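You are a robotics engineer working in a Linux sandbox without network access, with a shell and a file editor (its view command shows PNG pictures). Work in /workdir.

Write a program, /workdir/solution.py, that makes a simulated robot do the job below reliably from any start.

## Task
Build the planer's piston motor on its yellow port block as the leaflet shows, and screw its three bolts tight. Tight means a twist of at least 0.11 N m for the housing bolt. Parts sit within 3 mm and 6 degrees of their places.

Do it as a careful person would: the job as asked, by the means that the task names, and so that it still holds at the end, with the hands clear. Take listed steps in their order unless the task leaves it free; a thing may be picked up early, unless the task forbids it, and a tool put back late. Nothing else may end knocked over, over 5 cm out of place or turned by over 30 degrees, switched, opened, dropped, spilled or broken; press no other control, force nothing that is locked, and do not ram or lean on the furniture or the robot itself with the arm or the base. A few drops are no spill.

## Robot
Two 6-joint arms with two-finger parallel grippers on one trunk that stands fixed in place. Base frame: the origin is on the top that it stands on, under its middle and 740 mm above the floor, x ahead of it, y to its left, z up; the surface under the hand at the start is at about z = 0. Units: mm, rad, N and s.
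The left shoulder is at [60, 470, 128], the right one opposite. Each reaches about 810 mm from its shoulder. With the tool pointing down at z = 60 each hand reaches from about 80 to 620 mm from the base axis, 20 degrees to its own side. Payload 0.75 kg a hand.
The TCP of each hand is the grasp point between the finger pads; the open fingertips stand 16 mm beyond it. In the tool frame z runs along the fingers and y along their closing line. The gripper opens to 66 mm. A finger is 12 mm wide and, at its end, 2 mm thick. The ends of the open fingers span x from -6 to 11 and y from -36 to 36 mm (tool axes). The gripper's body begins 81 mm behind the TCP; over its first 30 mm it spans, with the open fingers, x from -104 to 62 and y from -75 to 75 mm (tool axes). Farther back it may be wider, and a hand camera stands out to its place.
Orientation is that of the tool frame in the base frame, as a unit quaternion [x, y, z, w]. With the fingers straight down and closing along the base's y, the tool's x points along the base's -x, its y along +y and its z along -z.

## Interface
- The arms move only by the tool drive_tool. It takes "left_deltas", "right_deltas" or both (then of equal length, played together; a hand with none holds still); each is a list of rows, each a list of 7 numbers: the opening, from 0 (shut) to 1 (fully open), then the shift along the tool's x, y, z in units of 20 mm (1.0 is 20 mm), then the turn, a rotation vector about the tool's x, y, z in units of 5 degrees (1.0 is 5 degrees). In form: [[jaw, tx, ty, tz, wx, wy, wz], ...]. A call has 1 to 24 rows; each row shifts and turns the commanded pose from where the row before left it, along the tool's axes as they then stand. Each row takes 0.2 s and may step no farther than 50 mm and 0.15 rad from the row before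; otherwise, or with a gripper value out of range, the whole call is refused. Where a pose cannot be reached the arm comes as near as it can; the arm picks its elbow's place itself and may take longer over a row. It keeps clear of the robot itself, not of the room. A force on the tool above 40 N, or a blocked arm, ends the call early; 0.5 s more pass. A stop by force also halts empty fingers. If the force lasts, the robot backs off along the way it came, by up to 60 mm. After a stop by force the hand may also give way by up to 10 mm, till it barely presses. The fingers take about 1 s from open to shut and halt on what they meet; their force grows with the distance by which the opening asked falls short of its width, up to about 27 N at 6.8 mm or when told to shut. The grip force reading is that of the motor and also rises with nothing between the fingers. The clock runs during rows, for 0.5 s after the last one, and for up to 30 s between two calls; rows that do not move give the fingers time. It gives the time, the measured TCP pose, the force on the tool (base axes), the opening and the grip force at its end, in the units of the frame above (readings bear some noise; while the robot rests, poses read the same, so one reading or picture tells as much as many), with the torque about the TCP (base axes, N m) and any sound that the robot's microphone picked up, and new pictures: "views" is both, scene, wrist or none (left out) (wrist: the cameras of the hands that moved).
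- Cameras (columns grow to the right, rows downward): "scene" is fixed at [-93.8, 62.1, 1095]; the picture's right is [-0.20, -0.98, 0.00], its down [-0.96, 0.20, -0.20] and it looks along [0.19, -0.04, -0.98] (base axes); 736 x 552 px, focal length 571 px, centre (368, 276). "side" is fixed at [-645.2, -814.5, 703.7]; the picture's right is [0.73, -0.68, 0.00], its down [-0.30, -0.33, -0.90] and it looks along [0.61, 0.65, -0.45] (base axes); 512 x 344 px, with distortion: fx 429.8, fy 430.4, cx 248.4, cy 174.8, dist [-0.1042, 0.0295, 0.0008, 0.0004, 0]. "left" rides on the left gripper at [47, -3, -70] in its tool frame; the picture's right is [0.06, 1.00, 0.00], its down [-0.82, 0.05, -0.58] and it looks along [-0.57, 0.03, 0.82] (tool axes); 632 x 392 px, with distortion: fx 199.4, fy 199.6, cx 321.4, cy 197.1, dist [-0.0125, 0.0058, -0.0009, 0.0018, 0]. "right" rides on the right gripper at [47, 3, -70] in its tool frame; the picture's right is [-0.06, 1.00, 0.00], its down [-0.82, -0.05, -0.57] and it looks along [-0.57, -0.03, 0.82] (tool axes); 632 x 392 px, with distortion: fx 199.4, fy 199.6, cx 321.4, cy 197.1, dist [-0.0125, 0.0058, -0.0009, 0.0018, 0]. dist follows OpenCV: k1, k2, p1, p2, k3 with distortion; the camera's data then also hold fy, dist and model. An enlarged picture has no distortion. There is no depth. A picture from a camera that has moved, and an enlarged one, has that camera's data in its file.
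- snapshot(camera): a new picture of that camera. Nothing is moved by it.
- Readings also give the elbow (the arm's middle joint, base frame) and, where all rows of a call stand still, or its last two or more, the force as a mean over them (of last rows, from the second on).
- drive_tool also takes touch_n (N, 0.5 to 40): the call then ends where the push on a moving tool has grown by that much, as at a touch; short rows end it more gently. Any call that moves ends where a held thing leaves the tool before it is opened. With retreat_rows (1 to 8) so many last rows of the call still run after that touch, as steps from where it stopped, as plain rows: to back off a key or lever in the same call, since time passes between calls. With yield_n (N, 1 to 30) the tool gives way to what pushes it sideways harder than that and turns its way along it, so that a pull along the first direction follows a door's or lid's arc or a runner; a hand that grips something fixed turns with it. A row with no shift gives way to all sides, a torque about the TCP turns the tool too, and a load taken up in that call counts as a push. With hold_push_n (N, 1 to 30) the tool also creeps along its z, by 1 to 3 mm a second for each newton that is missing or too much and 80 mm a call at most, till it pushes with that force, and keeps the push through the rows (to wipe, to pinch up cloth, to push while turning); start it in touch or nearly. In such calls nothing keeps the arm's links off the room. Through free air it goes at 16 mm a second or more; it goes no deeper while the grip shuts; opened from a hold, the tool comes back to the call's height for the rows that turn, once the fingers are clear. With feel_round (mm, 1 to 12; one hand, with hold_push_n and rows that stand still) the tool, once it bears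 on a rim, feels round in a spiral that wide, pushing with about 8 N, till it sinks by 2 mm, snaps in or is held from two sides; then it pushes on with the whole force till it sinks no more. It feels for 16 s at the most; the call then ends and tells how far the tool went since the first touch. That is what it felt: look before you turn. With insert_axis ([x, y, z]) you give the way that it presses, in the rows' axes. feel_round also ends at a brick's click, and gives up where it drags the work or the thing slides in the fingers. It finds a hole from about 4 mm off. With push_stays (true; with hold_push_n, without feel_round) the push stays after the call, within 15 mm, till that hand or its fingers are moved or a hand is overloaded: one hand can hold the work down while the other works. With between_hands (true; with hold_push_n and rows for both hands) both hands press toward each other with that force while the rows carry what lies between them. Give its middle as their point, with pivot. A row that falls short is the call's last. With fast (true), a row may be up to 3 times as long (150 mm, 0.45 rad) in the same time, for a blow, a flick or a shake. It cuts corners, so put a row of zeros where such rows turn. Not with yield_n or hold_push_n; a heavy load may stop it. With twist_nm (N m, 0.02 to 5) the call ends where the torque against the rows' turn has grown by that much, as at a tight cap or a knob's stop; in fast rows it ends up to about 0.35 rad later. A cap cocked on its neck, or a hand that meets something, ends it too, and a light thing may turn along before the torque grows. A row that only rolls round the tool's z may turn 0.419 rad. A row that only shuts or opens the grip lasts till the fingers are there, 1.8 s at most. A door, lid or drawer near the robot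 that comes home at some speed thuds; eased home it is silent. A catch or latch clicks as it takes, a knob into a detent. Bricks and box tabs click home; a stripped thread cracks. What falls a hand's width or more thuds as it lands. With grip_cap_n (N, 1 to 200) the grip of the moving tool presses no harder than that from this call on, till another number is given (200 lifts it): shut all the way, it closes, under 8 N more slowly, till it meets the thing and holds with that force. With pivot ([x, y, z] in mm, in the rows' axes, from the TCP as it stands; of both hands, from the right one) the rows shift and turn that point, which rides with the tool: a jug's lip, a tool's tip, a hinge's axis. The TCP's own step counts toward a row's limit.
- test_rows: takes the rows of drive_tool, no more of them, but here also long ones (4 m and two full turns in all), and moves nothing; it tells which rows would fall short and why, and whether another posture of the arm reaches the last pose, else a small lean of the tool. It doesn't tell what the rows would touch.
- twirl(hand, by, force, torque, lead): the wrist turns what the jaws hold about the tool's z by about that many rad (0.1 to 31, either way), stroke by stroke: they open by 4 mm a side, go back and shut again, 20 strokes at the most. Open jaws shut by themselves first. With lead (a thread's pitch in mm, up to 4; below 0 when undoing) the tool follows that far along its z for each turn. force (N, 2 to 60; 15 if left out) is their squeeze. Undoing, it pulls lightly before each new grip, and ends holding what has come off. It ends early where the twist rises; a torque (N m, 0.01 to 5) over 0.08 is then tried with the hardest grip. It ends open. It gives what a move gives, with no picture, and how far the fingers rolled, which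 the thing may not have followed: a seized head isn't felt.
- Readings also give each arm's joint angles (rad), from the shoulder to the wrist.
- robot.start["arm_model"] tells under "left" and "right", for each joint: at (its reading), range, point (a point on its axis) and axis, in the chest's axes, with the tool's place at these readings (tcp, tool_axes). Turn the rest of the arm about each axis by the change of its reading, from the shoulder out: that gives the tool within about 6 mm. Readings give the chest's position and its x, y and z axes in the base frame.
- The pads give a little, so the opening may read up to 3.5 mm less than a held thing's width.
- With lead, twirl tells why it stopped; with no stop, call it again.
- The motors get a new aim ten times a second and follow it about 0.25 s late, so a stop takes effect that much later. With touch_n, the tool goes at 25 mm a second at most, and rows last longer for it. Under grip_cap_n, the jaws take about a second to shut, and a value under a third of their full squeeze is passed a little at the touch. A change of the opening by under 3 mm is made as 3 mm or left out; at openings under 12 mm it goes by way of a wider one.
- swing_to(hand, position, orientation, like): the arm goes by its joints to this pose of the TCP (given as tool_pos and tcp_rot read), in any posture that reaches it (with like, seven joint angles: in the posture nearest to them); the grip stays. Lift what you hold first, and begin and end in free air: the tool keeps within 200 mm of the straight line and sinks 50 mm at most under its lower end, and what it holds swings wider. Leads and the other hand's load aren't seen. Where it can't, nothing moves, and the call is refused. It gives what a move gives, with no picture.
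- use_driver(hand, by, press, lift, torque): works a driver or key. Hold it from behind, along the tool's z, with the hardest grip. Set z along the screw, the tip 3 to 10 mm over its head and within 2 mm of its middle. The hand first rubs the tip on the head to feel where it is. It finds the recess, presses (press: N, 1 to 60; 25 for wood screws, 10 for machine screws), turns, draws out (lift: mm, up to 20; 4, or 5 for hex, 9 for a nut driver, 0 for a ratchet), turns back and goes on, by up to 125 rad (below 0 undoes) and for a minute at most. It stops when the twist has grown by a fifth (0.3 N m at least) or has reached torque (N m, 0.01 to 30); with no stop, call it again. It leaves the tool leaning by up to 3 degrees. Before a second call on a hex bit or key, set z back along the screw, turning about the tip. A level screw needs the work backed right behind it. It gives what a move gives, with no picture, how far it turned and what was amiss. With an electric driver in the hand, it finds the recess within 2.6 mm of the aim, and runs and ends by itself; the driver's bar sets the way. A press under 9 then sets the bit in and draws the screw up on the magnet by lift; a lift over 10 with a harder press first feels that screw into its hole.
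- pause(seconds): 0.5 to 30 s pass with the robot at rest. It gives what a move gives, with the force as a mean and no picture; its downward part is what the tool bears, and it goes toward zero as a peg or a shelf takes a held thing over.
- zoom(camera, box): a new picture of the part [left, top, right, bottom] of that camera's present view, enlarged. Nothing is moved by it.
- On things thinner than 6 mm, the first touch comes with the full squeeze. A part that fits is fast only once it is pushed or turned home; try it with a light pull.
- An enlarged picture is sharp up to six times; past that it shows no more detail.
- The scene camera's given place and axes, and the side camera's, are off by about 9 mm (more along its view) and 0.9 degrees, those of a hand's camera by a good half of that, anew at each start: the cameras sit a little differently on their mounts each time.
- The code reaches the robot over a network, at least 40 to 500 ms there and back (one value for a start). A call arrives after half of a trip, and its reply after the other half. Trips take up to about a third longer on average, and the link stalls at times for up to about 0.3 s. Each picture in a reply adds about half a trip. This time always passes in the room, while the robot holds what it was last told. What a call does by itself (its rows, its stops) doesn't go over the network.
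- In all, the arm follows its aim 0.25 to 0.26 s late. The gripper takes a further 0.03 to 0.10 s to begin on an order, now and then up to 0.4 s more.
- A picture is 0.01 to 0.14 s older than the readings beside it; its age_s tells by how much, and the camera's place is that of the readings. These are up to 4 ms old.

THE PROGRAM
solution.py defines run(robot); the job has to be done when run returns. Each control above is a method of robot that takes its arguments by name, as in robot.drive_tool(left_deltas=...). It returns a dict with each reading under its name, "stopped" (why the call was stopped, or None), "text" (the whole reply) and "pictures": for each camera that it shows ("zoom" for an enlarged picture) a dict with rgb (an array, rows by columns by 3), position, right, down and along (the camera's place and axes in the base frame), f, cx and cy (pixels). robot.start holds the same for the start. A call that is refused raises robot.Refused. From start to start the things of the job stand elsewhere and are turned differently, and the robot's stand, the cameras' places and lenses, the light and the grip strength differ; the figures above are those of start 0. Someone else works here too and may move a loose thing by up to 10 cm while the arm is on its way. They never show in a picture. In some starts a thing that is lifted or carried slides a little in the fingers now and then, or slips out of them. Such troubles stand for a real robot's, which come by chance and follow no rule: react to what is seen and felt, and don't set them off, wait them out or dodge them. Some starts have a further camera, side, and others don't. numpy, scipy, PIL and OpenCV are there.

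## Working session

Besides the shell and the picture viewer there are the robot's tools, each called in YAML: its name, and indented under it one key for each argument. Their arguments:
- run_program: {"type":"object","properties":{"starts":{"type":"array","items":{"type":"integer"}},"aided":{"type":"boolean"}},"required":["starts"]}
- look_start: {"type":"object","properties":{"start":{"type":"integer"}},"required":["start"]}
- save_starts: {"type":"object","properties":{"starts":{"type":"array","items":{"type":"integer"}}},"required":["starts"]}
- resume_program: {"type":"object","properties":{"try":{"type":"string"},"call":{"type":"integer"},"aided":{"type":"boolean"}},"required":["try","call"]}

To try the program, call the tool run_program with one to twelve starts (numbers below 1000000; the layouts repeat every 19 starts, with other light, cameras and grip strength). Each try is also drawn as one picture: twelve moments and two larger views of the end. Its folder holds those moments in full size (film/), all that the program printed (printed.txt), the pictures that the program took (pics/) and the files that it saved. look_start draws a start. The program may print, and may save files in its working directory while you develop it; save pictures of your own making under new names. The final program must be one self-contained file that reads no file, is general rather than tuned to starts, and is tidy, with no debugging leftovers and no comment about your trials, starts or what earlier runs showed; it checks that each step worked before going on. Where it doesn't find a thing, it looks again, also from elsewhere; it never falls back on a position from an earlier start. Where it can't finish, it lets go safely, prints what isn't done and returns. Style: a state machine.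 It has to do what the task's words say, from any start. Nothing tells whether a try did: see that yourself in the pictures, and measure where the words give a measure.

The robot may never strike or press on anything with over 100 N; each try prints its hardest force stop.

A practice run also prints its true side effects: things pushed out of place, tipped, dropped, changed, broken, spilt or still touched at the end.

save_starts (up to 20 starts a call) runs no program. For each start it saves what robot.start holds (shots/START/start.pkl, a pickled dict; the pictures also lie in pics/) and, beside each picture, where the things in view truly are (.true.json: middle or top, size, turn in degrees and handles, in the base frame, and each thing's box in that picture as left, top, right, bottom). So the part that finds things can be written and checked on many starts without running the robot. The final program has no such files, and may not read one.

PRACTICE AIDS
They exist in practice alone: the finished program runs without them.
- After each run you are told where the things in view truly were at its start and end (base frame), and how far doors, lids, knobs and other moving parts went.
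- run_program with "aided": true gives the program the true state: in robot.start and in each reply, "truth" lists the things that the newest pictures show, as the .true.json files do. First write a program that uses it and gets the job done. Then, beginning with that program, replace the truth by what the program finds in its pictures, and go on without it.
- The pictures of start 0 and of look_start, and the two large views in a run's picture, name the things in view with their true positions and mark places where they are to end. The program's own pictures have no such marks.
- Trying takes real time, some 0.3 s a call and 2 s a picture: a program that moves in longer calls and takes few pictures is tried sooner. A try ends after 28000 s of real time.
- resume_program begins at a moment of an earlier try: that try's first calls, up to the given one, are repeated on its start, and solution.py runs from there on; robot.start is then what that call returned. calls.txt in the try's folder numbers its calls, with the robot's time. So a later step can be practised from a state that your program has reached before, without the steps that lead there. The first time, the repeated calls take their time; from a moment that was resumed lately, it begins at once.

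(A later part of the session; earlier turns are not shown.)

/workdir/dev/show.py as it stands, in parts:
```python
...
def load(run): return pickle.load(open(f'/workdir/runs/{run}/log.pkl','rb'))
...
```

```bash
cd /workdir; cat src/80_job.py dev/harness.py; cat dev/lib.py dev/d1.py dev/n.sh dev/sum.py
```

```text
# ------------------------------------------------------------------------------------------ job

class Job(Fitter):
    """The state machine. Each state does one piece of the work, checks it, and gives the next state."""

    def __init__(self, robot):
        super().__init__(robot)
        self.tray, self.stand, self.rotor = Thing(TRAY), Thing(STAND), Thing(ROTOR)
        self.pistons = [Thing(PISTON, self.tray) for _ in TRAY_HOLES]
        self.shaft, self.bolts = Thing(SHAFT, self.stand), [Thing(BOLT, self.stand) for _ in BOLT_HOLES]
        self.plates = [Thing(shape) for shape in (VALVE, RETAINER, THRUST)]
        self.loose = [Thing(shape) for shape in (HOUSING, BARREL, GUIDE)]
        self.steps = self.leaflet()
        self.untightened = self.steps[-len(self.bolts):]
        self.rail = None

    def leaflet(self):
        """The steps in the leaflet's order."""
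        block, shaft = self.block, self.shaft
        (valve, retainer, thrust), (housing, barrel, guide) = self.plates, self.loose
        return [
            Step(valve, [Level(block, 59)], Level(block, 48), [block], 0),
            Step(barrel, [Level(block, 59)], Level(block, 53), [block]),
            Step(guide, [Level(barrel, 48)], Level(barrel, 40), [block, barrel], 0),
            Step(retainer, [Level(guide, 14)], Level(barrel, 48), [block, barrel, guide], -7),
            *[Step(piston, [Level(retainer, 4, bore), Level(barrel, 40, bore)], Level(barrel, 7, bore),
                   [block, barrel, retainer], 50) for piston, bore in zip(self.pistons, BORES)],
            Step(shaft, [Level(barrel, 48), Level(barrel, 17.6, tries=TURNS), Level(block, 59)], Level(barrel, 1.3),
                 [block, barrel, self.rotor]),
            Step(thrust, [Level(shaft, 107), Level(shaft, 61.5)], Level(barrel, 56), [block, barrel, shaft], -3),
            Step(housing, [Level(block, 114), Level(block, 89.5), Level(block, 48)], Level(block, 44), [block]),
            *[Step(bolt, [Level(housing, 80, lug)], Level(housing, -2, lug), [block, housing], 83, 3.5)
              for bolt, lug in zip(self.bolts, LUGS)]]

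    @property
    def step(self):
        return (self.steps + self.untightened)[0]

    def floors(self, thing):
        """The heights of what a thing may rest on."""
        return [0, RAIL_TOP] if thing in self.plates else [0, TRAY.height] if thing.shape in RODS else [0]

    def run(self, state):
        while state:
            try:
                state = state()
            except (Trouble, self.robot.Refused, np.linalg.LinAlgError) as trouble:
                print("Trouble:", trouble)
                state = self.after_trouble(state, trouble)

    def after_trouble(self, state, trouble):
        if state in (self.give_up, self.finish):
            return self.report
        self.step.troubles += 1
        if self.step.troubles > 8 or isinstance(trouble, Lost):
            return self.give_up
        self.estimate.loosen(self.arm, np.eye(6) * 0.01 ** 2)
        return state if state in (self.survey, self.measure) else self.recover

    def survey(self):
        """Clears the scene camera's view, and finds the fixtures and the loose parts in it."""
        for arm in self.arms:
            self.park(arm)
        whole = [self.tile(self.scene, BENCH, 25)]
        tiles = [self.tile(self.scene, area, 40) for area in split(BENCH, 300)]
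        for thing in [self.block, self.tray, self.stand] + self.loose[:2] + self.plates + self.loose[2:]:
            large, floor = thing.shape not in GRIPS, RAIL_TOP if thing in self.plates else 0
            self.forget(thing)
            for fit, T in self.candidates(self.scene, whole if large else tiles, thing.shape, [floor])[:1]:
                if large or fit.support > 0.42:
                    self.expect(thing, T, 40, turn=0.1)
                    self.estimate.update(self.scene, thing, fit)
        return self.measure

    def measure(self):
        """Tunes both hands' cameras on the block, places the racks, and finds what is still missing."""
        self.hunt(self.block)
        for arm in self.arms[::-1]:
            self.tune(self.call_arm(arm.chain.points[0]))
            if arm is self.arms[1]:
                self.read_racks()
        for thing in self.loose + self.plates:
            self.hunt(thing)
        places = np.array([plate.middle[:2] for plate in self.plates])
        self.rail = np.arctan2(*np.linalg.svd(places - places.mean(axis=0))[2][0][::-1])
        self.step.troubles = 0
        return self.fetch

    def hunt(self, thing):
        """Finds a thing with the hands, if the scene camera has not shown it."""
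        if thing not in self.things:
            self.seek(thing, self.floors(thing))
            floor = min(self.floors(thing), key=lambda z: abs(z - thing.pose[2, 3]))
            self.expect(thing, upright(*thing.pose[:2, 3], floor, yaw_of(thing.pose)), 10, turn=0.1)

    def tune(self, arm):
        """Finds where a hand's camera sits and how its arm is bent."""
        arm.jaw = 1.0
        for height, turn in ((200, 0), (170, 1.2), (170, -1.2), (150, 0)):
            self.hover(arm, self.block.middle, height, turn)
            if self.calibrate(arm):
                break
        else:
            raise Trouble("the fingers are not seen")
        self.spot(arm, self.block, 50)
        for turn in (0.6, -0.6):
            self.hover(arm, self.block.middle, 145, turn)
            self.spot(arm, self.block, 10)

    def read_racks(self):
        """Places the tray and the stand, and sees from the side at which end of the stand the shaft is."""
        for rack in (self.tray, self.stand):
            self.hunt(rack)
            arm = self.call_arm(rack.middle)
            for turn in (1, 0):
                self.hover(arm, rack.middle, 190, turn)
                self.spot(arm, rack, 25)
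        stand = self.stand
        self.hover(arm, stand.middle, 180, wrap(yaw_of(stand.pose), np.pi) - arm.bearing(stand.middle), 100)
        self.spot(arm, stand, 25)
        view = self.picture(arm, np.r_[stand.corners(), stand.corners() + UP * 80])

        def likeness(T):
            stand.place = T
            for part, hole in zip([self.shaft] + self.bolts + self.pistons, [SHAFT_HOLE] + BOLT_HOLES + TRAY_HOLES):
                self.expect(part, part.rack.pose @ upright(*hole, 4), 0.9, 0.5, 0.02, 0.5 * (part in self.bolts) + 0.01)
            return sum(self.match(arm, view, part).merit for part in (self.shaft, self.bolts[-1]))
        likeness(max([stand.pose, stand.pose @ upright(yaw=np.pi)], key=likeness))
        for bolt in self.bolts:
            self.observe(arm, view, bolt)

    def fetch(self):
        """Takes the next part: a bolt by its flats, a plate on the rail from beside the rail."""
        step, part = self.step, self.step.part
        headings = np.arange(0, 360, 15) * DEG
        if part.shape is BOLT:
            headings = yaw_of(part.pose) + np.arange(30, 360, 60) * DEG
        elif part in self.plates and abs(part.pose[2, 3] - RAIL_TOP) < 6:
            headings = [self.rail, self.rail + np.pi]
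        arm = self.call_arm(part.middle)
        self.grasp(arm, part, headings)
        step.origin, step.pickup = part.pose, arm.tool()
        self.look(arm, [])
        arm.move(raised(arm.tool(), 40), pace=8, free=False)
        return self.fit

    def fit(self):
        """Sets the held part in its place, or in that of a like part where the hand has more room."""
        step, options = self.step, []
        for other in self.steps:
            if other.part.shape is step.part.shape and all(cost > 50 for cost, _, _ in options):
                options.append((*self.best_turn(other), other))
        _, turn, other = min(options, key=lambda option: option[0])
        step.gates, step.seat, other.gates, other.seat = other.gates, other.seat, step.gates, step.seat
        self.arm.grip = self.arm.grip @ upright(yaw=turn)
        self.insert(step)
        if step.part is self.shaft:
            self.square_up(step, self.rotor)
        self.let_go(self.arm, upright(*step.seat.position(), yaw_of(step.part.pose)))
        return self.check

    def check(self):
        """Makes sure that the part sits where it belongs."""
        step, part, retainer = self.step, self.step.part, self.plates[1]
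        self.spot(self.arm, part, 20, step.marks)
        if not self.is_seated(step):
            raise Trouble("the %s is not seated" % part.shape.name)
        if part is retainer:
            turn = yaw_of(part.pose) - yaw_of(step.place())
            part.place = part.place @ upright(yaw=wrap(turn, RETAINER.period) - turn)
        if part is self.pistons[-1]:
            self.forget(retainer, *self.pistons)
            self.expect(self.rotor, retainer.pose, 0.5, 0.5)
        self.steps.pop(0).troubles = 0
        return self.fetch if self.steps else self.tighten

    def tighten(self):
        """Screws the next bolt down until it bears the twist with its head on the housing."""
        step, arm = self.step, self.arm
        bolt, arm.jaw = step.part, 23 / OPENING
        self.travel(arm, self.on_head(bolt, 18))
        if not any(self.stroke(step) for _ in range(12)):
            raise Trouble("a bolt does not get tight")
        self.spot(arm, bolt, 10, step.marks)
        if self.height(step, step.gates[0]) > -86.5:
            raise Trouble("a bolt sticks before its head is down")
        self.untightened.pop(0)
        return self.tighten if self.untightened else self.finish

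    def recover(self):
        """Draws the hand back, and goes on from what it still holds."""
        step, arm, part = self.step, self.arm, self.step.part
        if arm.holds():
            engaged = distance_across(part.pose[:3, 3], step.seat.position()) < 30
            arm.move(raised(arm.tool(), max(10, engaged * (20 - self.height(step, step.gates[0])))), pace=8, free=False)
            return self.fit
        if arm.load:
            shift = (part.middle - apply(step.origin, part.shape.middle)) * [1, 1, 0]
            arm.load = None
            self.expect(part, pose(shift) @ step.origin, 3)
        arm.set_jaw(GRIPS[part.shape][1] + 10)
        arm.move(raised(arm.tool(), self.headroom(arm, arm.tool()) - arm.tool()[2, 3] + 5), pace=12, free=False)
        if self.steps:
            return self.find
        self.expect(part, part.pose, 1, 2, 0.01, 0.5)
        return self.tighten

    def find(self):
        """Looks for the part again: where it was last known, then farther off."""
        step = self.step
        self.seek(step.part, self.floors(step.part), step.part.pose)
        near = distance_across(step.part.middle, step.seat.position()) < 15
        if near:
            self.spot(self.arm, step.part, 20, step.marks)
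        return self.check if near and self.is_seated(step) else self.fetch

    def give_up(self):
        """Sets a held part down where it came from."""
        step, arm = self.step, self.arm
        if arm.holds():
            self.travel(arm, raised(step.pickup, 45))
            arm.move(step.pickup, pace=5, free=False)
            self.let_go(arm, step.origin)
        return self.finish

    def finish(self):
        self.park(self.arm)
        return self.report

    def report(self):
        if self.steps:
            print("Not fitted:", ", ".join(step.part.shape.name for step in self.steps))
        if self.untightened:
            print("Bolts not tight:", len(self.untightened))
        else:
            print("The motor is built and its bolts are tight.")


def run(robot):
    cv2.setNumThreads(1)
    job = Job(robot)
    job.run(job.survey)


# ======================= DEV HARNESS
import pickle, time, os, sys, io, traceback
np.set_printoptions(linewidth=200, suppress=True, precision=2)
LOG=[]; FITS=[]; CALL=[0]; T0=time.time()
_note=open('notes.txt','a',buffering=1)
def note(*a): print('[%d]'%CALL[0],*a,file=_note)
TR={}
def log_truth(tr):
    for t in (tr['things'] if isinstance(tr,dict) else tr):
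        k=t.get('name'); v=[t.get(a) for a in('centre','yaw','tilt')]
        key=(k,str(v))
        if key not in TR: TR[key]=1; note('     truth',k,v)
class Rec:
    def __init__(s, robot): s.r=robot; s.start=robot.start; s.Refused=robot.Refused; s.tag=''; s.last=robot.start
    def __getattr__(s,n):
        f=getattr(s.r,n)
        def g(**k):
            CALL[0]+=1
            o=f(**k)
            for c,p in (o.get('pictures') or {}).items(): p['call']=CALL[0]
            r={a:b for a,b in o.items() if a not in('pictures',)}
            if n=='zoom': r['cam']={a:b for a,b in o['pictures']['zoom'].items() if a!='rgb'}
            else:
                s.last=o
                if n in('drive_tool','swing_to') and not o.get('stopped'): r.pop('text',None)
            if o.get('stopped'): note(n,'STOPPED',o.get('stopped'))
            if o.get('truth'): log_truth(o['truth'])
            for a in o:
                if 'sound' in a or 'heard' in a: note('SOUND',a,o[a])
            LOG.append((CALL[0],n,s.tag,k,r))
            return o
        return g
_vi=View.__init__
def _view_init(self,p): _vi(self,p); self.call=p.get('call',0)
View.__init__=_view_init
_locate=locate
def locate(view,shape,prior,doubt,others=(),**k):
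    t=time.process_time(); f=_locate(view,shape,prior,doubt,others,**k); d=twist_between(prior,f.T)
    R=prior[:3,:3]
    FITS.append(dict(call=view.call,shape=shape.name,prior=prior,doubt=doubt,others=[(s.name,T) for s,T in others],T=f.T,support=f.support,merit=f.merit,mask=cv2.imencode('.png',view.mask)[1]))
    note('   fit %-16s f%4d sup %.2f mer %.2f d'%(shape.name,view.f,f.support,f.merit),d[:3]@R,np.degrees(d[3:]@R),'chi %.1f cpu %.2f'%(np.sqrt(d@np.linalg.solve(doubt,d)),time.process_time()-t))
    return f
class _P(pickle.Pickler):
    def persistent_id(s,o):
        if isinstance(o,Rec): return ('robot',0)
        if isinstance(o,Shape): return ('shape',o.name)
        if isinstance(o,type) and globals().get(o.__name__) is o: return ('class',o.__name__)
        if isinstance(o,np.ndarray) and o.ndim==3 and o.size>100000: return ('none',0)
def checkpoint(obj,name):
    with open('state_%04d_%s.pkl'%(CALL[0],name),'wb') as f: _P(f).dump(obj)
    if name.startswith('check'): dump()
def restore(path,robot):
    class U(pickle.Unpickler):
        def persistent_load(s,i):
            if i[0]=='robot': return robot
            if i[0]=='none': return None
            if i[0]=='class': return globals()[i[1]]
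            return [v for v in globals().values() if isinstance(v,Shape) and v.name==i[1]][0]
    CALL[0]=int(os.path.basename(path).split('_')[1])
    return U(open(path,'rb')).load()
def dump():
    pickle.dump((LOG,FITS),open('log.pkl','wb'))
def run(robot):
    cv2.setNumThreads(1)
    rob=Rec(robot)
    try: dev_main(rob)
    except Exception: traceback.print_exc(limit=-4,file=sys.stdout); note(traceback.format_exc())
    finally: dump(); print('calls',CALL[0],'wall %.0f cpu %.0f'%(time.time()-T0,time.process_time()))
_follow=Arm.follow
def follow(self,path,free=True):
    q0=self.joints; _follow(self,path,free); J=self.chain.forward(self.joints)[1]; e=self.joints-path[-1]
    note('  mv',self.name[0],'n',len(path),'dq',np.round(1000*(path[-1]-q0)).astype(int),'mm',np.round(J[:3]@e,1),'tcp',np.round(self.tool()[:3,3],1),'' if free else 'contact')
Arm.follow=follow
START=int(os.getcwd().split('start')[-1].split('_')[0])
def _state(name):
    f=getattr(Job,name)
    def g(self):
        left=self.steps+self.untightened; st=left[0] if left else None
        note('STATE',name,st and st.part.shape.name,len(self.steps),'t=%.0f'%self.robot.last['time'])
        try: r=f(self)
        except Exception as e:
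            note('TROUBLE',name,st and st.part.shape.name,len(self.steps),repr(e)[:200]); self.next='recover'; checkpoint(self,'trouble%d'%len(self.steps)); dump(); raise
        finally:
            if name=='check':
                e=twist_between(st.place(),st.part.pose); note('PLACED',st.part.shape.name,e[:3],e[3:]/DEG)
        if name=='fetch': note('GRASPED',st.part.shape.name,self.arm.width,self.arm.grip[:3,3],rotvec(self.arm.grip[:3,:3]@DOWN)/DEG)
        if name in('survey','measure'):
            for t in self.things: note('   at',t.shape.name,t.pose[:3,3],'%.1f'%(yaw_of(t.pose)/DEG))
        if name in('check','measure','tighten','fetch'): self.next=r.__name__; checkpoint(self,'%s%d'%(name,len(self.steps)))
        return r
    g.__name__=name; setattr(Job,name,g)
for _n in 'survey measure fetch fit check tighten recover find give_up finish'.split(): _state(_n)
_height=Fitter.height
def _h(self,step,level):
    h=_height(self,step,level); c=sys._getframe(1).f_code.co_name
    if c in('enter','insert','sink','tighten') and (CALL[0],id(level))!=getattr(self,'_l',0): note(' h',c,'z%.0f'%level.position()[2],step.part.pose[:3,3]-level.position(),'F',self.robot.last[self.arm.name+'_force']); self._l=(CALL[0],id(level))
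    return h
Fitter.height=_h
_cg=Sight.check_grip
def _cg2(self,arm,view):
    g=arm.grip; _cg(self,arm,view); d=twist_between(g,arm.grip)
    if np.abs(d[:3]).max()>1.5 or np.abs(d[3:]).max()>0.03: note('SLID',arm.load.shape.name,d[:3],d[3:]/DEG)
Sight.check_grip=_cg2
_roll=Arm.roll
def _roll2(self,a,p,**k):
    r=_roll(self,a,p,**k); note(' roll %.2f'%a,'q %.2f'%self.joints[5],'twist',self.twist,'w',self.width,'STOP' if r else ''); return r
Arm.roll=_roll2
def resume(rob,run,name):
    import glob
    job=restore(sorted(glob.glob('/workdir/runs/%s/state_*_%s.pkl'%(run,name)))[0],rob); return job
def dev_main(rob):
    job=Job(rob); job.run(job.survey)
import glob,sys,pickle,json,os,time
sys.path.insert(0,'/workdir/dev')
for _f in sorted(glob.glob('/workdir/src/*.py')): exec(compile(open(_f).read(),_f,'exec'))
from show import load,pics,sheet
from PIL import Image
np.set_printoptions(linewidth=200,suppress=True,precision=2)
SH={v.name:v for v in list(globals().values()) if isinstance(v,Shape)}
class Run:
    def __init__(s,name):
        s.dir=glob.glob('/workdir/runs/'+name)[0]; s.log,s.fits=pickle.load(open(s.dir+'/log.pkl','rb')); s.by={e[0]:e for e in s.log}
        z=s.zooms(); f=sorted(glob.glob(s.dir+'/pics/*_zoom.png'),key=lambda n:int(os.path.basename(n).split('_')[0])); s.files=dict(zip(z,f[-len(z):]))
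    def zooms(s): return [e[0] for e in s.log if e[1]=='zoom']
    def view(s,call):
        p=dict(s.by[call][4]['cam']); p['rgb']=np.array(Image.open(s.files[call]).convert('RGB')); v=View(p); v.call=call
        for f in s.fits:
            if f['call']==call: v.mask=cv2.imdecode(f['mask'],0); break
        return v
    def draw(s,call,k=1.5,prior=False,crop=None):
        v=s.view(call); im=cv2.resize(v.rgb,None,fx=k,fy=k,interpolation=cv2.INTER_CUBIC); t=str(call)
        for f in s.fits:
            if f['call']==call and f['shape'] in SH:
                oth=[(SH[n],T) for n,T in f['others'] if n in SH]
                if prior: overlay(v,SH[f['shape']],f['prior'],oth,k,(255,0,0),im)
                overlay(v,SH[f['shape']],f['T'],oth,k,(0,255,0),im); t+=' %s %.2f'%(f['shape'].split()[-1],f['support'])
        return t,im
def overlay(view,shape,T,others=(),k=2,color=(0,255,0),im=None):
    if im is None: im=cv2.resize(view.rgb,None,fx=k,fy=k,interpolation=cv2.INTER_CUBIC)
    p,t=visible_edges(view,shape,T,others)
    for u,v in np.round((view.project(p)+.5)*k-.5).astype(int): im[v,u]=color
    return im
def crop_to(im,view,shape,T,k=2,pad=20):
    p,t=visible_edges(view,shape,T); q=(view.project(p)+.5)*k
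    a=np.maximum(q.min(0)-pad,0).astype(int); b=(q.max(0)+pad).astype(int)
    return im[a[1]:b[1],a[0]:b[0]]
def rectify(v,T,w,z0,z1,k=8,gain=1.0):
    """view resampled on the plane through the part's axis that faces the camera, with a mm grid"""
    eye=inv(T)[:3,3]; d=eye[:2]/np.hypot(*eye[:2]); side=np.array([-d[1],d[0],0])
    xs=np.arange(-w,w,1/k); zs=np.arange(z1,z0,-1/k); P=xs[None,:,None]*side+zs[:,None,None]*UP
    im=v.sample(v.rgb,v.project(apply(T,P))); im=(255*(im/255.)**(1/gain)).astype('u1')
    for z in range(int(z0)+1,int(z1)):
        y=int((z1-z)*k); im[y,:(16 if z%5==0 else 6)]=(255,0,0); im[y,-(16 if z%5==0 else 6):]=(255,0,0)
        if z%5==0:
            im[y,::4]=(255,0,0); cv2.putText(im,str(z),(17,y+4),0,.4,(255,0,255))
    for x in range(-int(w)+1,int(w)):
        u=int((x+w)*k); im[::(4 if x%5==0 else 10**9),u]=(0,255,0)
        for z in range(int(z0)//10*10+10,int(z1),10): y=int((z1-z)*k); im[max(y-3,0):y+3,u]=(0,255,0)
    return im,np.hypot(*eye[:2]),eye[2]
def samples(runs,shape,least=0.2,cam=None,minf=0):
    out=[]
    for name in runs:
        r=Run(name)
        for f in r.fits:
            c=r.by[f['call']][3]['camera']
            if f['shape']==shape and f['support']>least and c!='scene' and r.by[f['call']][4]['cam']['f']>minf:
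                out.append([r.view(f['call']),f['T'].copy(),[(SH[n],T) for n,T in f['others'] if n in SH],name[:3]+name[9:]+':%d'%f['call'],f['prior']])
    return out
def bundle(make,p0,S,sigmas=(4,3,2,2,1.4,1.4,1,1,.8,.8),sp=1.5,pose_sd=(10,10,10,.05,.05,.05),use_prior=False):
    names=list(p0); th=np.array([p0[k] for k in names],float); t0=th.copy(); n=len(th)
    for sigma in sigmas:
        sh=make(**dict(zip(names,th))); alt=[make(**dict(zip(names,th+1e-4*np.eye(n)[i]))) for i in range(n)]
        N=n+6*len(S); A=np.zeros((N,N)); b=np.zeros(N); A[:n,:n]=np.eye(n)/sp**2; b[:n]=(t0-th)/sp**2; sup=[]
        for k,s in enumerate(S):
            v,T,oth=s[:3]; eye=inv(T)[:3,3]; P,Tn=sh.contours(eye); pts=apply(T,P); keep=np.flatnonzero((pts[:,2]>10)&v.shows(v.project(pts)))
            for (sc,pl),sl in [(o,-1.0) for o in oth]+[((sh,T),0.12)]:
                bk=inv(pl); keep=keep[~sc.hides(apply(bk,pts[keep]),bk[:3,3],sl)]
            pts=pts[keep]; an,no=v.normals(pts,Tn[keep]@T[:3,:3].T); off,st=v.crossings(an,no,int(2.5*sigma+2))
            vo=st*np.exp(-.5*(off/sigma)**2); tot=vo.sum(1); pull=(vo*off).sum(1)/(tot+1e-9); w=tot/(tot+.25)/(6*sigma**2); sup.append(vo.max(1).mean())
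            J=pixel_jacobian(v,pts,no,T[:3,3]); D=np.zeros((len(keep),n))
            for i,a in enumerate(alt):
                Q=list(a.contours(eye))[0]
                if len(Q)==len(P): D[:,i]=(J[:,:3]*((Q-P)[keep]@T[:3,:3].T)).sum(1)/1e-4
            idx=np.r_[np.arange(n),n+6*k+np.arange(6)]; M=np.c_[D,J]
            A[np.ix_(idx,idx)]+=M.T@(M*w[:,None]); b[idx]+=M.T@(w*pull)
            K=np.linalg.inv(spread(T,pose_sd)); A[np.ix_(idx[n:],idx[n:])]+=K
            if use_prior: b[idx[n:]]+=K@twist_between(T,s[4])
        d=np.linalg.solve(A,b)*1.3; th=th+d[:n]
        for k,s in enumerate(S): s[1]=moved(s[1],d[n+6*k:n+6*k+6])
    sd=np.sqrt(np.diag(np.linalg.inv(A))[:n]); print(' '.join('%s=%.2f(%.2f)'%x for x in zip(names,th,sd))); print(' support',np.array(sup))
    return make(**dict(zip(names,th))),dict(zip(names,th))
def show_fits(sh,S,path='/workdir/pics/c1.png',cols=3,w=632,h=392,k=2):
    sheet([(s[3],crop_to(overlay(s[0],sh,s[1],s[2],k),s[0],sh,s[1],k)) for s in S],path,cols,w,h)
from lib import *
r=Run(sys.argv[1]); k=float(sys.argv[2])
ims=[r.draw(int(c),k) if not c.startswith('r') else (c,cv2.resize(r.view(int(c[1:])).rgb,None,fx=k,fy=k,interpolation=cv2.INTER_CUBIC)) for c in sys.argv[3:]]
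sheet(ims,'/workdir/pics/c1.png',2 if len(ims)>1 else 1,int(632*k),int(392*k))
#!/bin/bash
# n.sh RUN from to [egrep-pattern]
awk -v a=$2 -v b=$3 '{n=$1; gsub(/[][]/,"",n); if(n+0>=a && n+0<=b) print}' /workdir/runs/$1/notes.txt | grep -E "${4:-.}" | sed -E 's/ +/ /g; s/ cpu [0-9.]+//; s/\.0([],])/\1/g' | cut -c1-${W:-150}
import sys,glob,re
for d in sorted(sum([glob.glob('/workdir/runs/'+a+'*') for a in sys.argv[1:]],[])):
    L=open(d+'/notes.txt').read().split('\n'); st=[l for l in L if 'STATE' in l]
    print('==',d.split('/')[-1],st[-1] if st else '', '| pecks',sum('h enter' in l for l in L))
    for l in L:
        if any(k in l for k in('TROUBLE','SLID','SOUND','Traceback','Error')) or ('STOPPED' in l and 'torque grew' not in l): print('   ',l[:190])
```

```bash
cd /workdir; dev/n.sh 027_start30 105 200 | head -120; grep -h "retainer" runs/027_start30/printed.txt | head
```

```text
[105] truth ball guide [[211, 2, 112], -144, 1]
[105] mv l n 2 dq [-10 2 39 5 -46 0] mm [ 0.6 1. -0.8] tcp [215.2 0.8 124.5] 
[105] h insert z102 [0.54 1.03 3.18] F [0, -3.4, 1.2]
[106] truth ball guide [[210, 0, 112], -144, 0]
[106] mv l n 1 dq [ 0 0 0 4 -4 0] mm [ 0.4 -0.4 0.2] tcp [215.1 -0.5 124.7] 
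[107] fit ball guide f 476 sup 0.69 mer 0.69 d [ 0.02 -0.01 -0.04] [-0.04 -0.05 0. ] chi 0.1
[107] fit ball guide f 476 sup 0.69 mer 0.69 d [ 0.02 -0.01 -0.04] [-0.04 -0.05 0. ] chi 0.1
[107] fit port block f 476 sup 0.72 mer 0.72 d [-0.24 -0.22 0.06] [ 0.02 0.04 -0.06] chi 0.9
[107] fit cylinder barrel f 476 sup 0.76 mer 0.76 d [ 0.01 -0.15 -0.06] [-0.05 -0.03 -0.06] chi 0.6
[108] truth ball guide [[210, 0, 113], -144, 0]
[108] mv l n 1 dq [0 0 0 2 2 0] mm [-0. -0.2 0.8] tcp [214.7 -0.2 125.4] 
[109] truth ball guide [[210, 1, 110], -144, 1]
[109] mv l n 1 dq [ 0 0 5 0 -5 0] mm [-0.1 0.6 -1.7] tcp [214.5 0.6 122.2] 
[110] truth ball guide [[210, 1, 112], -144, 1]
[110] mv l n 1 dq [ 0 0 -6 0 4 0] mm [-0.1 0.4 1. ] tcp [214.6 0.3 124.9] 
[111] truth ball guide [[210, 0, 102], -145, 0]
[111] mv l n 4 dq [ 2 10 18 -3 -24 -1] mm [ 0.2 -0.1 -0.2] tcp [214.9 -0.4 114.6] contact
[111] h enter z101 [ 0.21 -0.27 -6.72] F [-0.3, 1.5, -1.1]
[111] h sink z93 [ 0.2 -0.24 1.28] F [-0.3, 1.5, -1.1]
[112] truth ball guide [[210, 0, 101], -144, 0]
[112] mv l n 1 dq [ 1 5 -1 -3 1 4] mm [ 0.2 -0.3 1.2] tcp [214.9 -0.5 113.4] contact
[112] h sink z93 [ 0.26 -0.31 0.03] F [-1.2, -0.2, -0.6]
[113] fit ball guide f 451 sup 0.71 mer 0.71 d [-0.03 0.04 0.12] [-0.11 -0.08 0.01] chi 0.2
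[113] fit ball guide f 451 sup 0.71 mer 0.71 d [-0.03 0.03 0.12] [-0.12 -0.09 0.03] chi 0.1
[113] fit port block f 451 sup 0.74 mer 0.74 d [-0.22 -0.17 -0.17] [ 0.02 0.02 -0.01] chi 0.7
[113] fit cylinder barrel f 451 sup 0.76 mer 0.76 d [ 0.01 -0.08 -0.27] [0.02 0.03 0.04] chi 0.5
[113] h insert z93 [ 0.41 -0.12 0.32] F [-1.2, -0.2, -0.6]
[115] truth ball guide [[210, 0, 100], -145, 0]
[116] mv l n 6 dq [ 0 -15 -116 0 131 0] mm [ 0.8 0.2 -0.7] tcp [216. -0.8 154.9] contact
[116] STATE check ball guide 17 t=234
[117] fit port block f 666 sup 0.73 mer 0.73 d [0.24 0.34 0.15] [ 0.03 -0.01 0.03] chi 0.5
[117] fit cylinder barrel f 666 sup 0.79 mer 0.79 d [0.03 0.07 0.08] [-0.05 -0. -0.03] chi 0.3
[117] fit ball guide f 666 sup 0.69 mer 0.69 d [ 0.5 -0.15 -0.93] [-0.85 -0.3 -0. ] chi 1.1
[117] PLACED ball guide [ 0.48 -0.15 -0.85] [-0.57 -0.21 0.19]
[117] STATE fetch piston retainer 16 t=234
[118] mv l n 17 dq [ 255 -858 1124 -1 -264 -164] mm [ 0.3 -0.7 1.6] tcp [ 75.5 232.4 144.7] 
[119] fit piston retainer f 501 sup 0.69 mer 0.68 d [-1.23 -2.91 0.02] [ 0.09 0.31 -0.1 ] chi 1.1
[120] mv l n 7 dq [ -3 190 208 10 -396 -9] mm [-0.9 -1.8 1.1] tcp [ 74.3 230.9 45.3] 
[121] fit piston retainer f 491 sup 0.69 mer 0.68 d [-1.85 -0.79 -0.34] [-0.13 0.03 -0.35] chi 1.6
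[122] mv l n 1 dq [ 7 14 13 -5 -25 0] mm [-0.3 -1.8 0.5] tcp [ 74.5 231. 39.7] 
[123] mv l n 1 dq [0 0 0 0 7 0] mm [-0.1 0.1 -0. ] tcp [ 74.4 232.5 39.7] 
[124] mv l n 2 dq [ -3 23 18 2 -46 3] mm [-0.4 0.4 -0.1] tcp [ 74.4 233. 30. ] 
[125] fit piston retainer f 482 sup 0.67 mer 0.66 d [-0.34 -0.35 0.04] [-0.17 0.15 -0.07] chi 1.7
[127] fit piston retainer f 485 sup 0.67 mer 0.67 d [ 0.1 -0.02 -0.05] [-0.07 0.26 -0.01] chi 0.6
[127] fit piston retainer f 485 sup 0.67 mer 0.67 d [ 0.1 -0.02 -0.05] [-0.07 0.26 -0.01] chi 0.6
[128] truth piston retainer [[74, 234, 55], -90, 0]
[128] mv l n 6 dq [ 0 -101 -67 0 169 0] mm [-0.2 -0.8 -0.1] tcp [ 74.2 232.5 70. ] contact
[128] GRASPED piston retainer 58.7 [ 0.81 0.1 17.15] [ 0.35 0.06 -90.52]
[128] STATE fit piston retainer 16 t=252
[129] drive_tool STOPPED stopped in row 13 (left hand): the held thing left the tool; the commanded pose is now the measured one
[129] SOUND heard thud
[129] TROUBLE fit piston retainer 16 Trouble('stopped in row 13 (left hand): the held thing left the tool; the commanded pose is now the measured one'
[129] STATE recover piston retainer 16 t=256
[131] mv l n 1 dq [ 0 -4 -13 0 16 0] mm [-0.2 -1.8 8.8] tcp [172.3 70.5 156.6] contact
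[131] STATE find piston retainer 16 t=260
[133] mv l n 16 dq [ 69 -30 95 -1 -50 1452] mm [ 2.9 -0.3 -0.1] tcp [145.1 79.4 144.9] 
[134] fit piston retainer f 690 sup 0.06 mer 0.04 d [ -4.35 -15.05 -2.45] [-4.22 3.91 5.31] chi 2.2
[136] mv l n 24 dq [ -128 -2 3 0 1 -2322] mm [ 0.1 -0.8 0.7] tcp [193.8 93.5 145.8] 
[137] fit piston retainer f 690 sup 0.06 mer 0.06 d [-0.9 3.7 -0.14] [ 3.1 -1.06 6.16] chi 0.7
[138] mv l n 13 dq [ 66 -108 -158 1 262 1162] mm [ 1.2 -0.3 -0.3] tcp [163.3 107.3 234.7] 
[139] fit piston retainer f 334 sup 0.52 mer 0.51 d [ 0.85 -0.7 -6. ] [2.69 5. 1.38] chi 1.3
[139] fit cylinder barrel f 334 sup 0.34 mer 0.34 d [ 0.36 -0.29 -1.17] [-0.03 0.03 -0.02] chi 0.8
[139] fit piston retainer f 334 sup 0.52 mer 0.52 d [-0.01 0. -0.01] [-0.02 -0.05 0.1 ] chi 0.1
[139] fit valve plate f 334 sup 0.33 mer 0.31 d [-0.81 0.42 3.75] [ -0.07 -0.21 -79.02] chi 2.0
[139] fit thrust plate f 334 sup 0.39 mer 0.38 d [-0.24 0.12 1.82] [ -0.06 -0.15 -28.87] chi 0.8
[139] fit piston retainer f 334 sup 0.18 mer 0.16 d [-1.81 -1.68 -0.68] [ 4.24 -11.48 2.35] chi 2.2
[139] fit piston retainer f 334 sup 0.08 mer 0.07 d [ 3.23 -2.66 -11.34] [-0.41 5.06 2.08] chi 1.6
[139] fit piston retainer f 334 sup 0.09 mer 0.09 d [ 2.7 -2.29 -8.1 ] [-0.08 -1.29 -0.47] chi 1.0
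[139] fit piston retainer f 334 sup 0.07 mer 0.06 d [ 1.9 -1.14 -3.13] [0.24 9.42 0.79] chi 1.6
[140] mv l n 13 dq [ -86 -74 393 -1 -320 1183] mm [-0.7 0.3 -0.7] tcp [181.5 149.4 144.3] 
[141] fit piston retainer f 690 sup 0.66 mer 0.65 d [ 0.86 -1.62 -6.12] [-2.54 -4.81 0.14] chi 1.3
[143] mv l n 24 dq [ -156 1 -3 -4 3 -2354] mm [ 0.1 -0.6 -0.5] tcp [230.7 171.5 144.6] 
[144] fit piston retainer f 690 sup 0.56 mer 0.56 d [-2.06 2.94 -2.37] [ 0.38 0.45 -0.13] chi 0.2
[144] STATE fetch piston retainer 16 t=297
[145] mv l n 9 dq [ 85 37 -40 1 1 740] mm [-0.7 0.8 -0.4] tcp [208.9 148.1 142.7] 
[146] fit piston retainer f 535 sup 0.61 mer 0.61 d [ 0.67 -1.7 1.49] [-0.35 -0.23 -0.11] chi 0.1
[147] mv l n 8 dq [ 0 167 193 -4 -368 -1] mm [ 0.3 0. -0.1] tcp [209.9 147.3 29.9] 
[148] fit piston retainer f 498 sup 0.47 mer 0.46 d [-1.3 -1.36 0.66] [ 0.11 -0.24 -0.21] chi 0.9
[149] mv l n 1 dq [ 9 14 -4 -11 -7 7] mm [ 0.3 0.7 -0. ] tcp [210. 147.8 25. ] 
[150] mv l n 1 dq [ 1 10 5 0 -19 -4] mm [ 0.6 -0.5 0.2] tcp [210.4 146.6 20.3] 
[151] fit piston retainer f 494 sup 0.46 mer 0.45 d [ 0.24 -0.04 0.16] [ 0.26 -0.09 0.07] chi 1.1
[152] truth piston retainer [[239, 141, 2], -38, 180]
[154] mv l n 1 dq [ 0 0 12 0 -13 7] mm [ 0.4 -1.4 0.8] tcp [209.8 145.7 18.6] 
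[155] mv l n 1 dq [ 0 0 3 -2 0 0] mm [-0.1 -0.1 0. ] tcp [209.6 146.9 17.9] 
[156] truth piston retainer [[231, 143, 2], -39, 180]
[158] mv l n 1 dq [0 5 0 0 0 0] mm [ 0.1 -0.4 1.3] tcp [209.9 146.5 17.4] 
[159] mv l n 1 dq [ 0 0 4 0 -4 0] mm [ 0.3 -0.7 1. ] tcp [209.9 146.6 17.4] 
[160] mv l n 1 dq [0 4 0 0 1 0] mm [ 0.1 -0.5 1.4] tcp [209.8 146.7 17.4] 
[161] mv l n 1 dq [0 4 0 0 0 0] mm [ 0.2 -0.3 1.3] tcp [209.8 146.8 17.3] 
[162] mv l n 1 dq [0 3 0 0 0 0] mm [ 0.2 -0.4 1.3] tcp [209.8 146.7 17.3] 
[163] mv l n 1 dq [ 0 0 4 0 -4 0] mm [ 0. -0.5 0.9] tcp [209.6 146.8 17.4] 
[164] mv l n 1 dq [ 0 0 4 0 -5 0] mm [ 0.2 -0.4 0.9] tcp [209.7 146.8 17.3] 
[165] truth piston retainer [[230, 142, 2], -39, 180]
[166] TROUBLE fetch piston retainer 16 Trouble('the fingers missed')
[166] STATE recover piston retainer 16 t=332
[168] truth piston retainer [[234, 141, 2], -38, 180]
[168] mv l n 11 dq [ 0 -200 -225 1 424 -2] mm [-1.2 0.1 -3.1] tcp [210. 146.1 145.5] contact
[168] STATE find piston retainer 16 t=337
[169] mv l n 17 dq [ 73 -39 48 5 1 1614] mm [-0.3 -1.2 -3. ] tcp [179.7 148.3 142.1] 
[170] fit piston retainer f 690 sup 0.64 mer 0.60 d [ 23.88 -12.98 -0.67] [-0.39 -0.01 2.89] chi 3.1
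[172] mv l n 24 dq [ -157 -8 -1 -3 6 -2357] mm [-0.3 -0.2 -1. ] tcp [228. 171.9 144. ] 
[173] fit piston retainer f 690 sup 0.62 mer 0.62 d [-2.45 1.97 -1.48] [-0.4 0.3 0.04] chi 0.3
[173] STATE fetch piston retainer 16 t=350
[174] mv l n 9 dq [ 17 74 -88 2 13 681] mm [-0. 0.9 -1.7] tcp [233.8 149. 141.5] 
[175] fit piston retainer f 535 sup 0.60 mer 0.59 d [ 0.64 -0.8 0.63] [ 0.14 -0.52 0.08] chi 0.3
[176] mv l n 8 dq [ 2 169 192 -3 -365 1] mm [-1.1 1. -1.5] tcp [232.8 149.1 25.9] 
[177] fit piston retainer f 498 sup 0.48 mer 0.47 d [-0.28 -0.76 1.69] [ 0.57 0.19 -0.07] chi 1.4
[178] mv l n 1 dq [ 0 0 6 0 -20 0] mm [ 0.3 -0.3 -0.3] tcp [234. 147.6 22.6] 
[179] mv l n 1 dq [ 1 9 -3 -3 2 3] mm [-0.3 0.6 -0.1] tcp [233.6 148.3 20.1] 
[180] fit piston retainer f 504 sup 0.47 mer 0.47 d [0.02 0.21 0.28] [ 0.3 0.05 -0.09] chi 1.1
[183] mv l n 1 dq [ 0 0 10 0 -17 0] mm [ 0.4 -0.1 0.5] tcp [234.4 147.8 18.3] 
[184] truth piston retainer [[244, 141, 2], -38, 180]
[186] mv l n 1 dq [ 0 7 0 0 -3 0] mm [ 0.1 -0.7 1.7] tcp [234.4 147.2 17.8] 
[187] mv l n 1 dq [0 4 0 0 0 0] mm [ 0.3 -0.3 1.7] tcp [234.5 147.3 17.8] 
[188] mv l n 1 dq [0 4 0 0 0 0] mm [ 0.3 -0.4 1.7] tcp [234.6 147.3 17.8] 
[189] truth piston retainer [[245, 141, 2], -39, 180]
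[189] mv l n 1 dq [0 5 0 0 0 0] mm [ 0.2 -0.4 1.6] tcp [234.6 147.3 17.7] 
[190] truth piston retainer [[245, 140, 2], -38, 180]
[190] mv l n 1 dq [ 0 0 6 0 -7 0] mm [ 0.7 -1.2 1.3] tcp [234.9 146.9 17.6] 
[191] mv l n 1 dq [0 4 0 0 4 0] mm [ 0.4 -1.1 1.6] tcp [234.8 146.9 17.7] 
Not fitted: piston retainer, piston, piston, piston, piston, piston, piston, piston, piston, piston, drive shaft, thrust plate, motor housing, housing bolt, housing bolt, housing bolt
```

```bash
cd /workdir; ls runs/027_start30 | head -30
```

```text
calls.txt
film
film.png
log.pkl
notes.txt
pics
printed.txt
solution.py
state_0040_measure19.pkl
state_0051_fetch19.pkl
state_0064_check18.pkl
state_0076_fetch18.pkl
state_0091_check17.pkl
state_0102_fetch17.pkl
state_0117_check16.pkl
state_0128_fetch16.pkl
state_0129_trouble16.pkl
state_0166_trouble16.pkl
state_0194_trouble16.pkl
state_0216_trouble16.pkl
state_0239_trouble16.pkl
state_0261_trouble16.pkl
state_0288_trouble16.pkl
state_0313_trouble16.pkl
state_0336_trouble16.pkl
```

```bash
cd /workdir/dev; python3 d1.py 027_start30 1.3 148 151 177 180; cd ..; python3 - <<'E'
import pickle,numpy as np
L,F=pickle.load(open('runs/027_start30/log.pkl','rb'))
for c,n,t,k,r in L:
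    if 149<=c<=166 or 178<=c<=190:
        print(c,n,r.get('left_tool_pos'),r.get('left_grip_width'),r.get('left_grasp_force'),r.get('left_force'),[ (x['centre'],x['tilt']) for x in (r.get('truth') or []) if isinstance(x,dict) and 'retainer' in x['name']] if isinstance(r.get('truth'),list) else '', k.get('left_deltas',[[None]])[0][0])
E
```

```text
149 drive_tool [205.1, 129.5, 26.5] 65.7 0.1 [-1.1, 1.8, -1.5] [] 1.0
150 drive_tool [205.4, 128.2, 21.8] 65.7 0.0 [-0.2, 1.8, -0.7] [] 1.0
151 zoom None None None None [] None
152 drive_tool [205.2, 127.7, 22.1] 0.0 25.9 [-1.4, 0.5, -0.9] [([239.0, 141.0, 2.0], 180)] 0.0
153 drive_tool [205.5, 127.1, 22.2] 66.0 0.0 [0.5, -1.8, 0.0] [([239.0, 141.0, 2.0], 180)] 1.0
154 drive_tool [205.1, 127.5, 20.2] 66.0 0.1 [-0.1, 0.1, -0.6] [([239.0, 141.0, 2.0], 180)] 1.0
155 drive_tool [204.8, 128.7, 19.5] 66.0 0.1 [-0.5, 2.0, -0.9] [([239.0, 141.0, 2.0], 180)] 1.0
156 drive_tool [205.3, 128.2, 19.6] 16.8 32.9 [0.2, -0.3, -0.5] [([231.0, 143.0, 2.0], 180)] 0.0
157 drive_tool [205.3, 128.2, 19.7] 66.0 0.1 [-0.2, -0.4, 0.0] [] 1.0
158 drive_tool [205.2, 128.3, 19.0] 66.0 0.1 [0.9, -0.4, 1.6] [] 1.0
159 drive_tool [205.2, 128.4, 19.1] 66.0 0.0 [0.0, 1.8, 4.2] [] 1.0
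160 drive_tool [205.1, 128.5, 19.1] 66.0 0.0 [0.0, 0.8, -0.5] [] 1.0
161 drive_tool [205.1, 128.6, 19.0] 66.0 0.0 [-1.0, 1.5, 1.0] [] 1.0
162 drive_tool [205.1, 128.6, 19.0] 66.0 0.1 [-0.7, 2.3, 0.2] [] 1.0
163 drive_tool [204.9, 128.6, 19.0] 66.0 0.0 [-0.6, 1.9, 4.8] [] 1.0
164 drive_tool [204.9, 128.6, 19.0] 66.0 0.2 [-0.5, 2.6, 7.8] [] 1.0
165 drive_tool [204.9, 127.5, 18.8] 16.8 32.8 [-0.4, -1.5, 3.7] [([230.0, 142.0, 2.0], 180)] 0.0
166 drive_tool [206.4, 127.8, 19.5] 65.3 0.1 [0.6, -0.3, 0.1] [] 1.0
178 drive_tool [230.4, 128.1, 26.4] 65.3 0.0 [1.1, -1.7, 0.2] [([234.0, 141.0, 2.0], 180)] 1.0
179 drive_tool [230.1, 128.8, 23.8] 65.3 0.1 [0.6, 0.5, -1.4] [([234.0, 141.0, 2.0], 180)] 1.0
180 zoom None None None None [([234.0, 141.0, 2.0], 180)] None
181 drive_tool [230.5, 128.3, 23.9] 0.0 25.2 [-0.3, 0.6, 0.9] [([234.0, 141.0, 2.0], 180)] 0.0
182 drive_tool [230.5, 128.3, 24.0] 65.7 0.0 [-2.1, 1.9, -0.8] [([234.0, 141.0, 2.0], 180)] 1.0
183 drive_tool [230.7, 128.5, 22.2] 65.7 0.1 [0.0, -1.4, 0.8] [([234.0, 141.0, 2.0], 180)] 1.0
184 drive_tool [230.7, 128.0, 22.4] 0.0 23.8 [0.4, -2.6, 0.5] [([244.0, 141.0, 2.0], 180)] 0.0
185 drive_tool [230.6, 128.5, 22.5] 66.0 0.2 [-0.8, 1.4, -1.6] [([244.0, 141.0, 2.0], 180)] 1.0
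186 drive_tool [230.7, 127.8, 21.7] 66.0 0.0 [-1.8, -0.9, 2.2] [([244.0, 141.0, 2.0], 180)] 1.0
187 drive_tool [230.8, 127.9, 21.7] 66.0 0.1 [-0.5, -1.1, 3.3] [([244.0, 141.0, 2.0], 180)] 1.0
188 drive_tool [230.9, 127.9, 21.7] 66.0 0.1 [-0.9, -0.2, 1.8] [([244.0, 141.0, 2.0], 180)] 1.0
189 drive_tool [230.9, 127.9, 21.6] 66.0 0.1 [-1.6, 2.5, 1.5] [([245.0, 141.0, 2.0], 180)] 1.0
190 drive_tool [231.2, 127.5, 21.6] 65.7 0.1 [-0.7, -0.6, 10.0] [([245.0, 140.0, 2.0], 180)] 1.0
```

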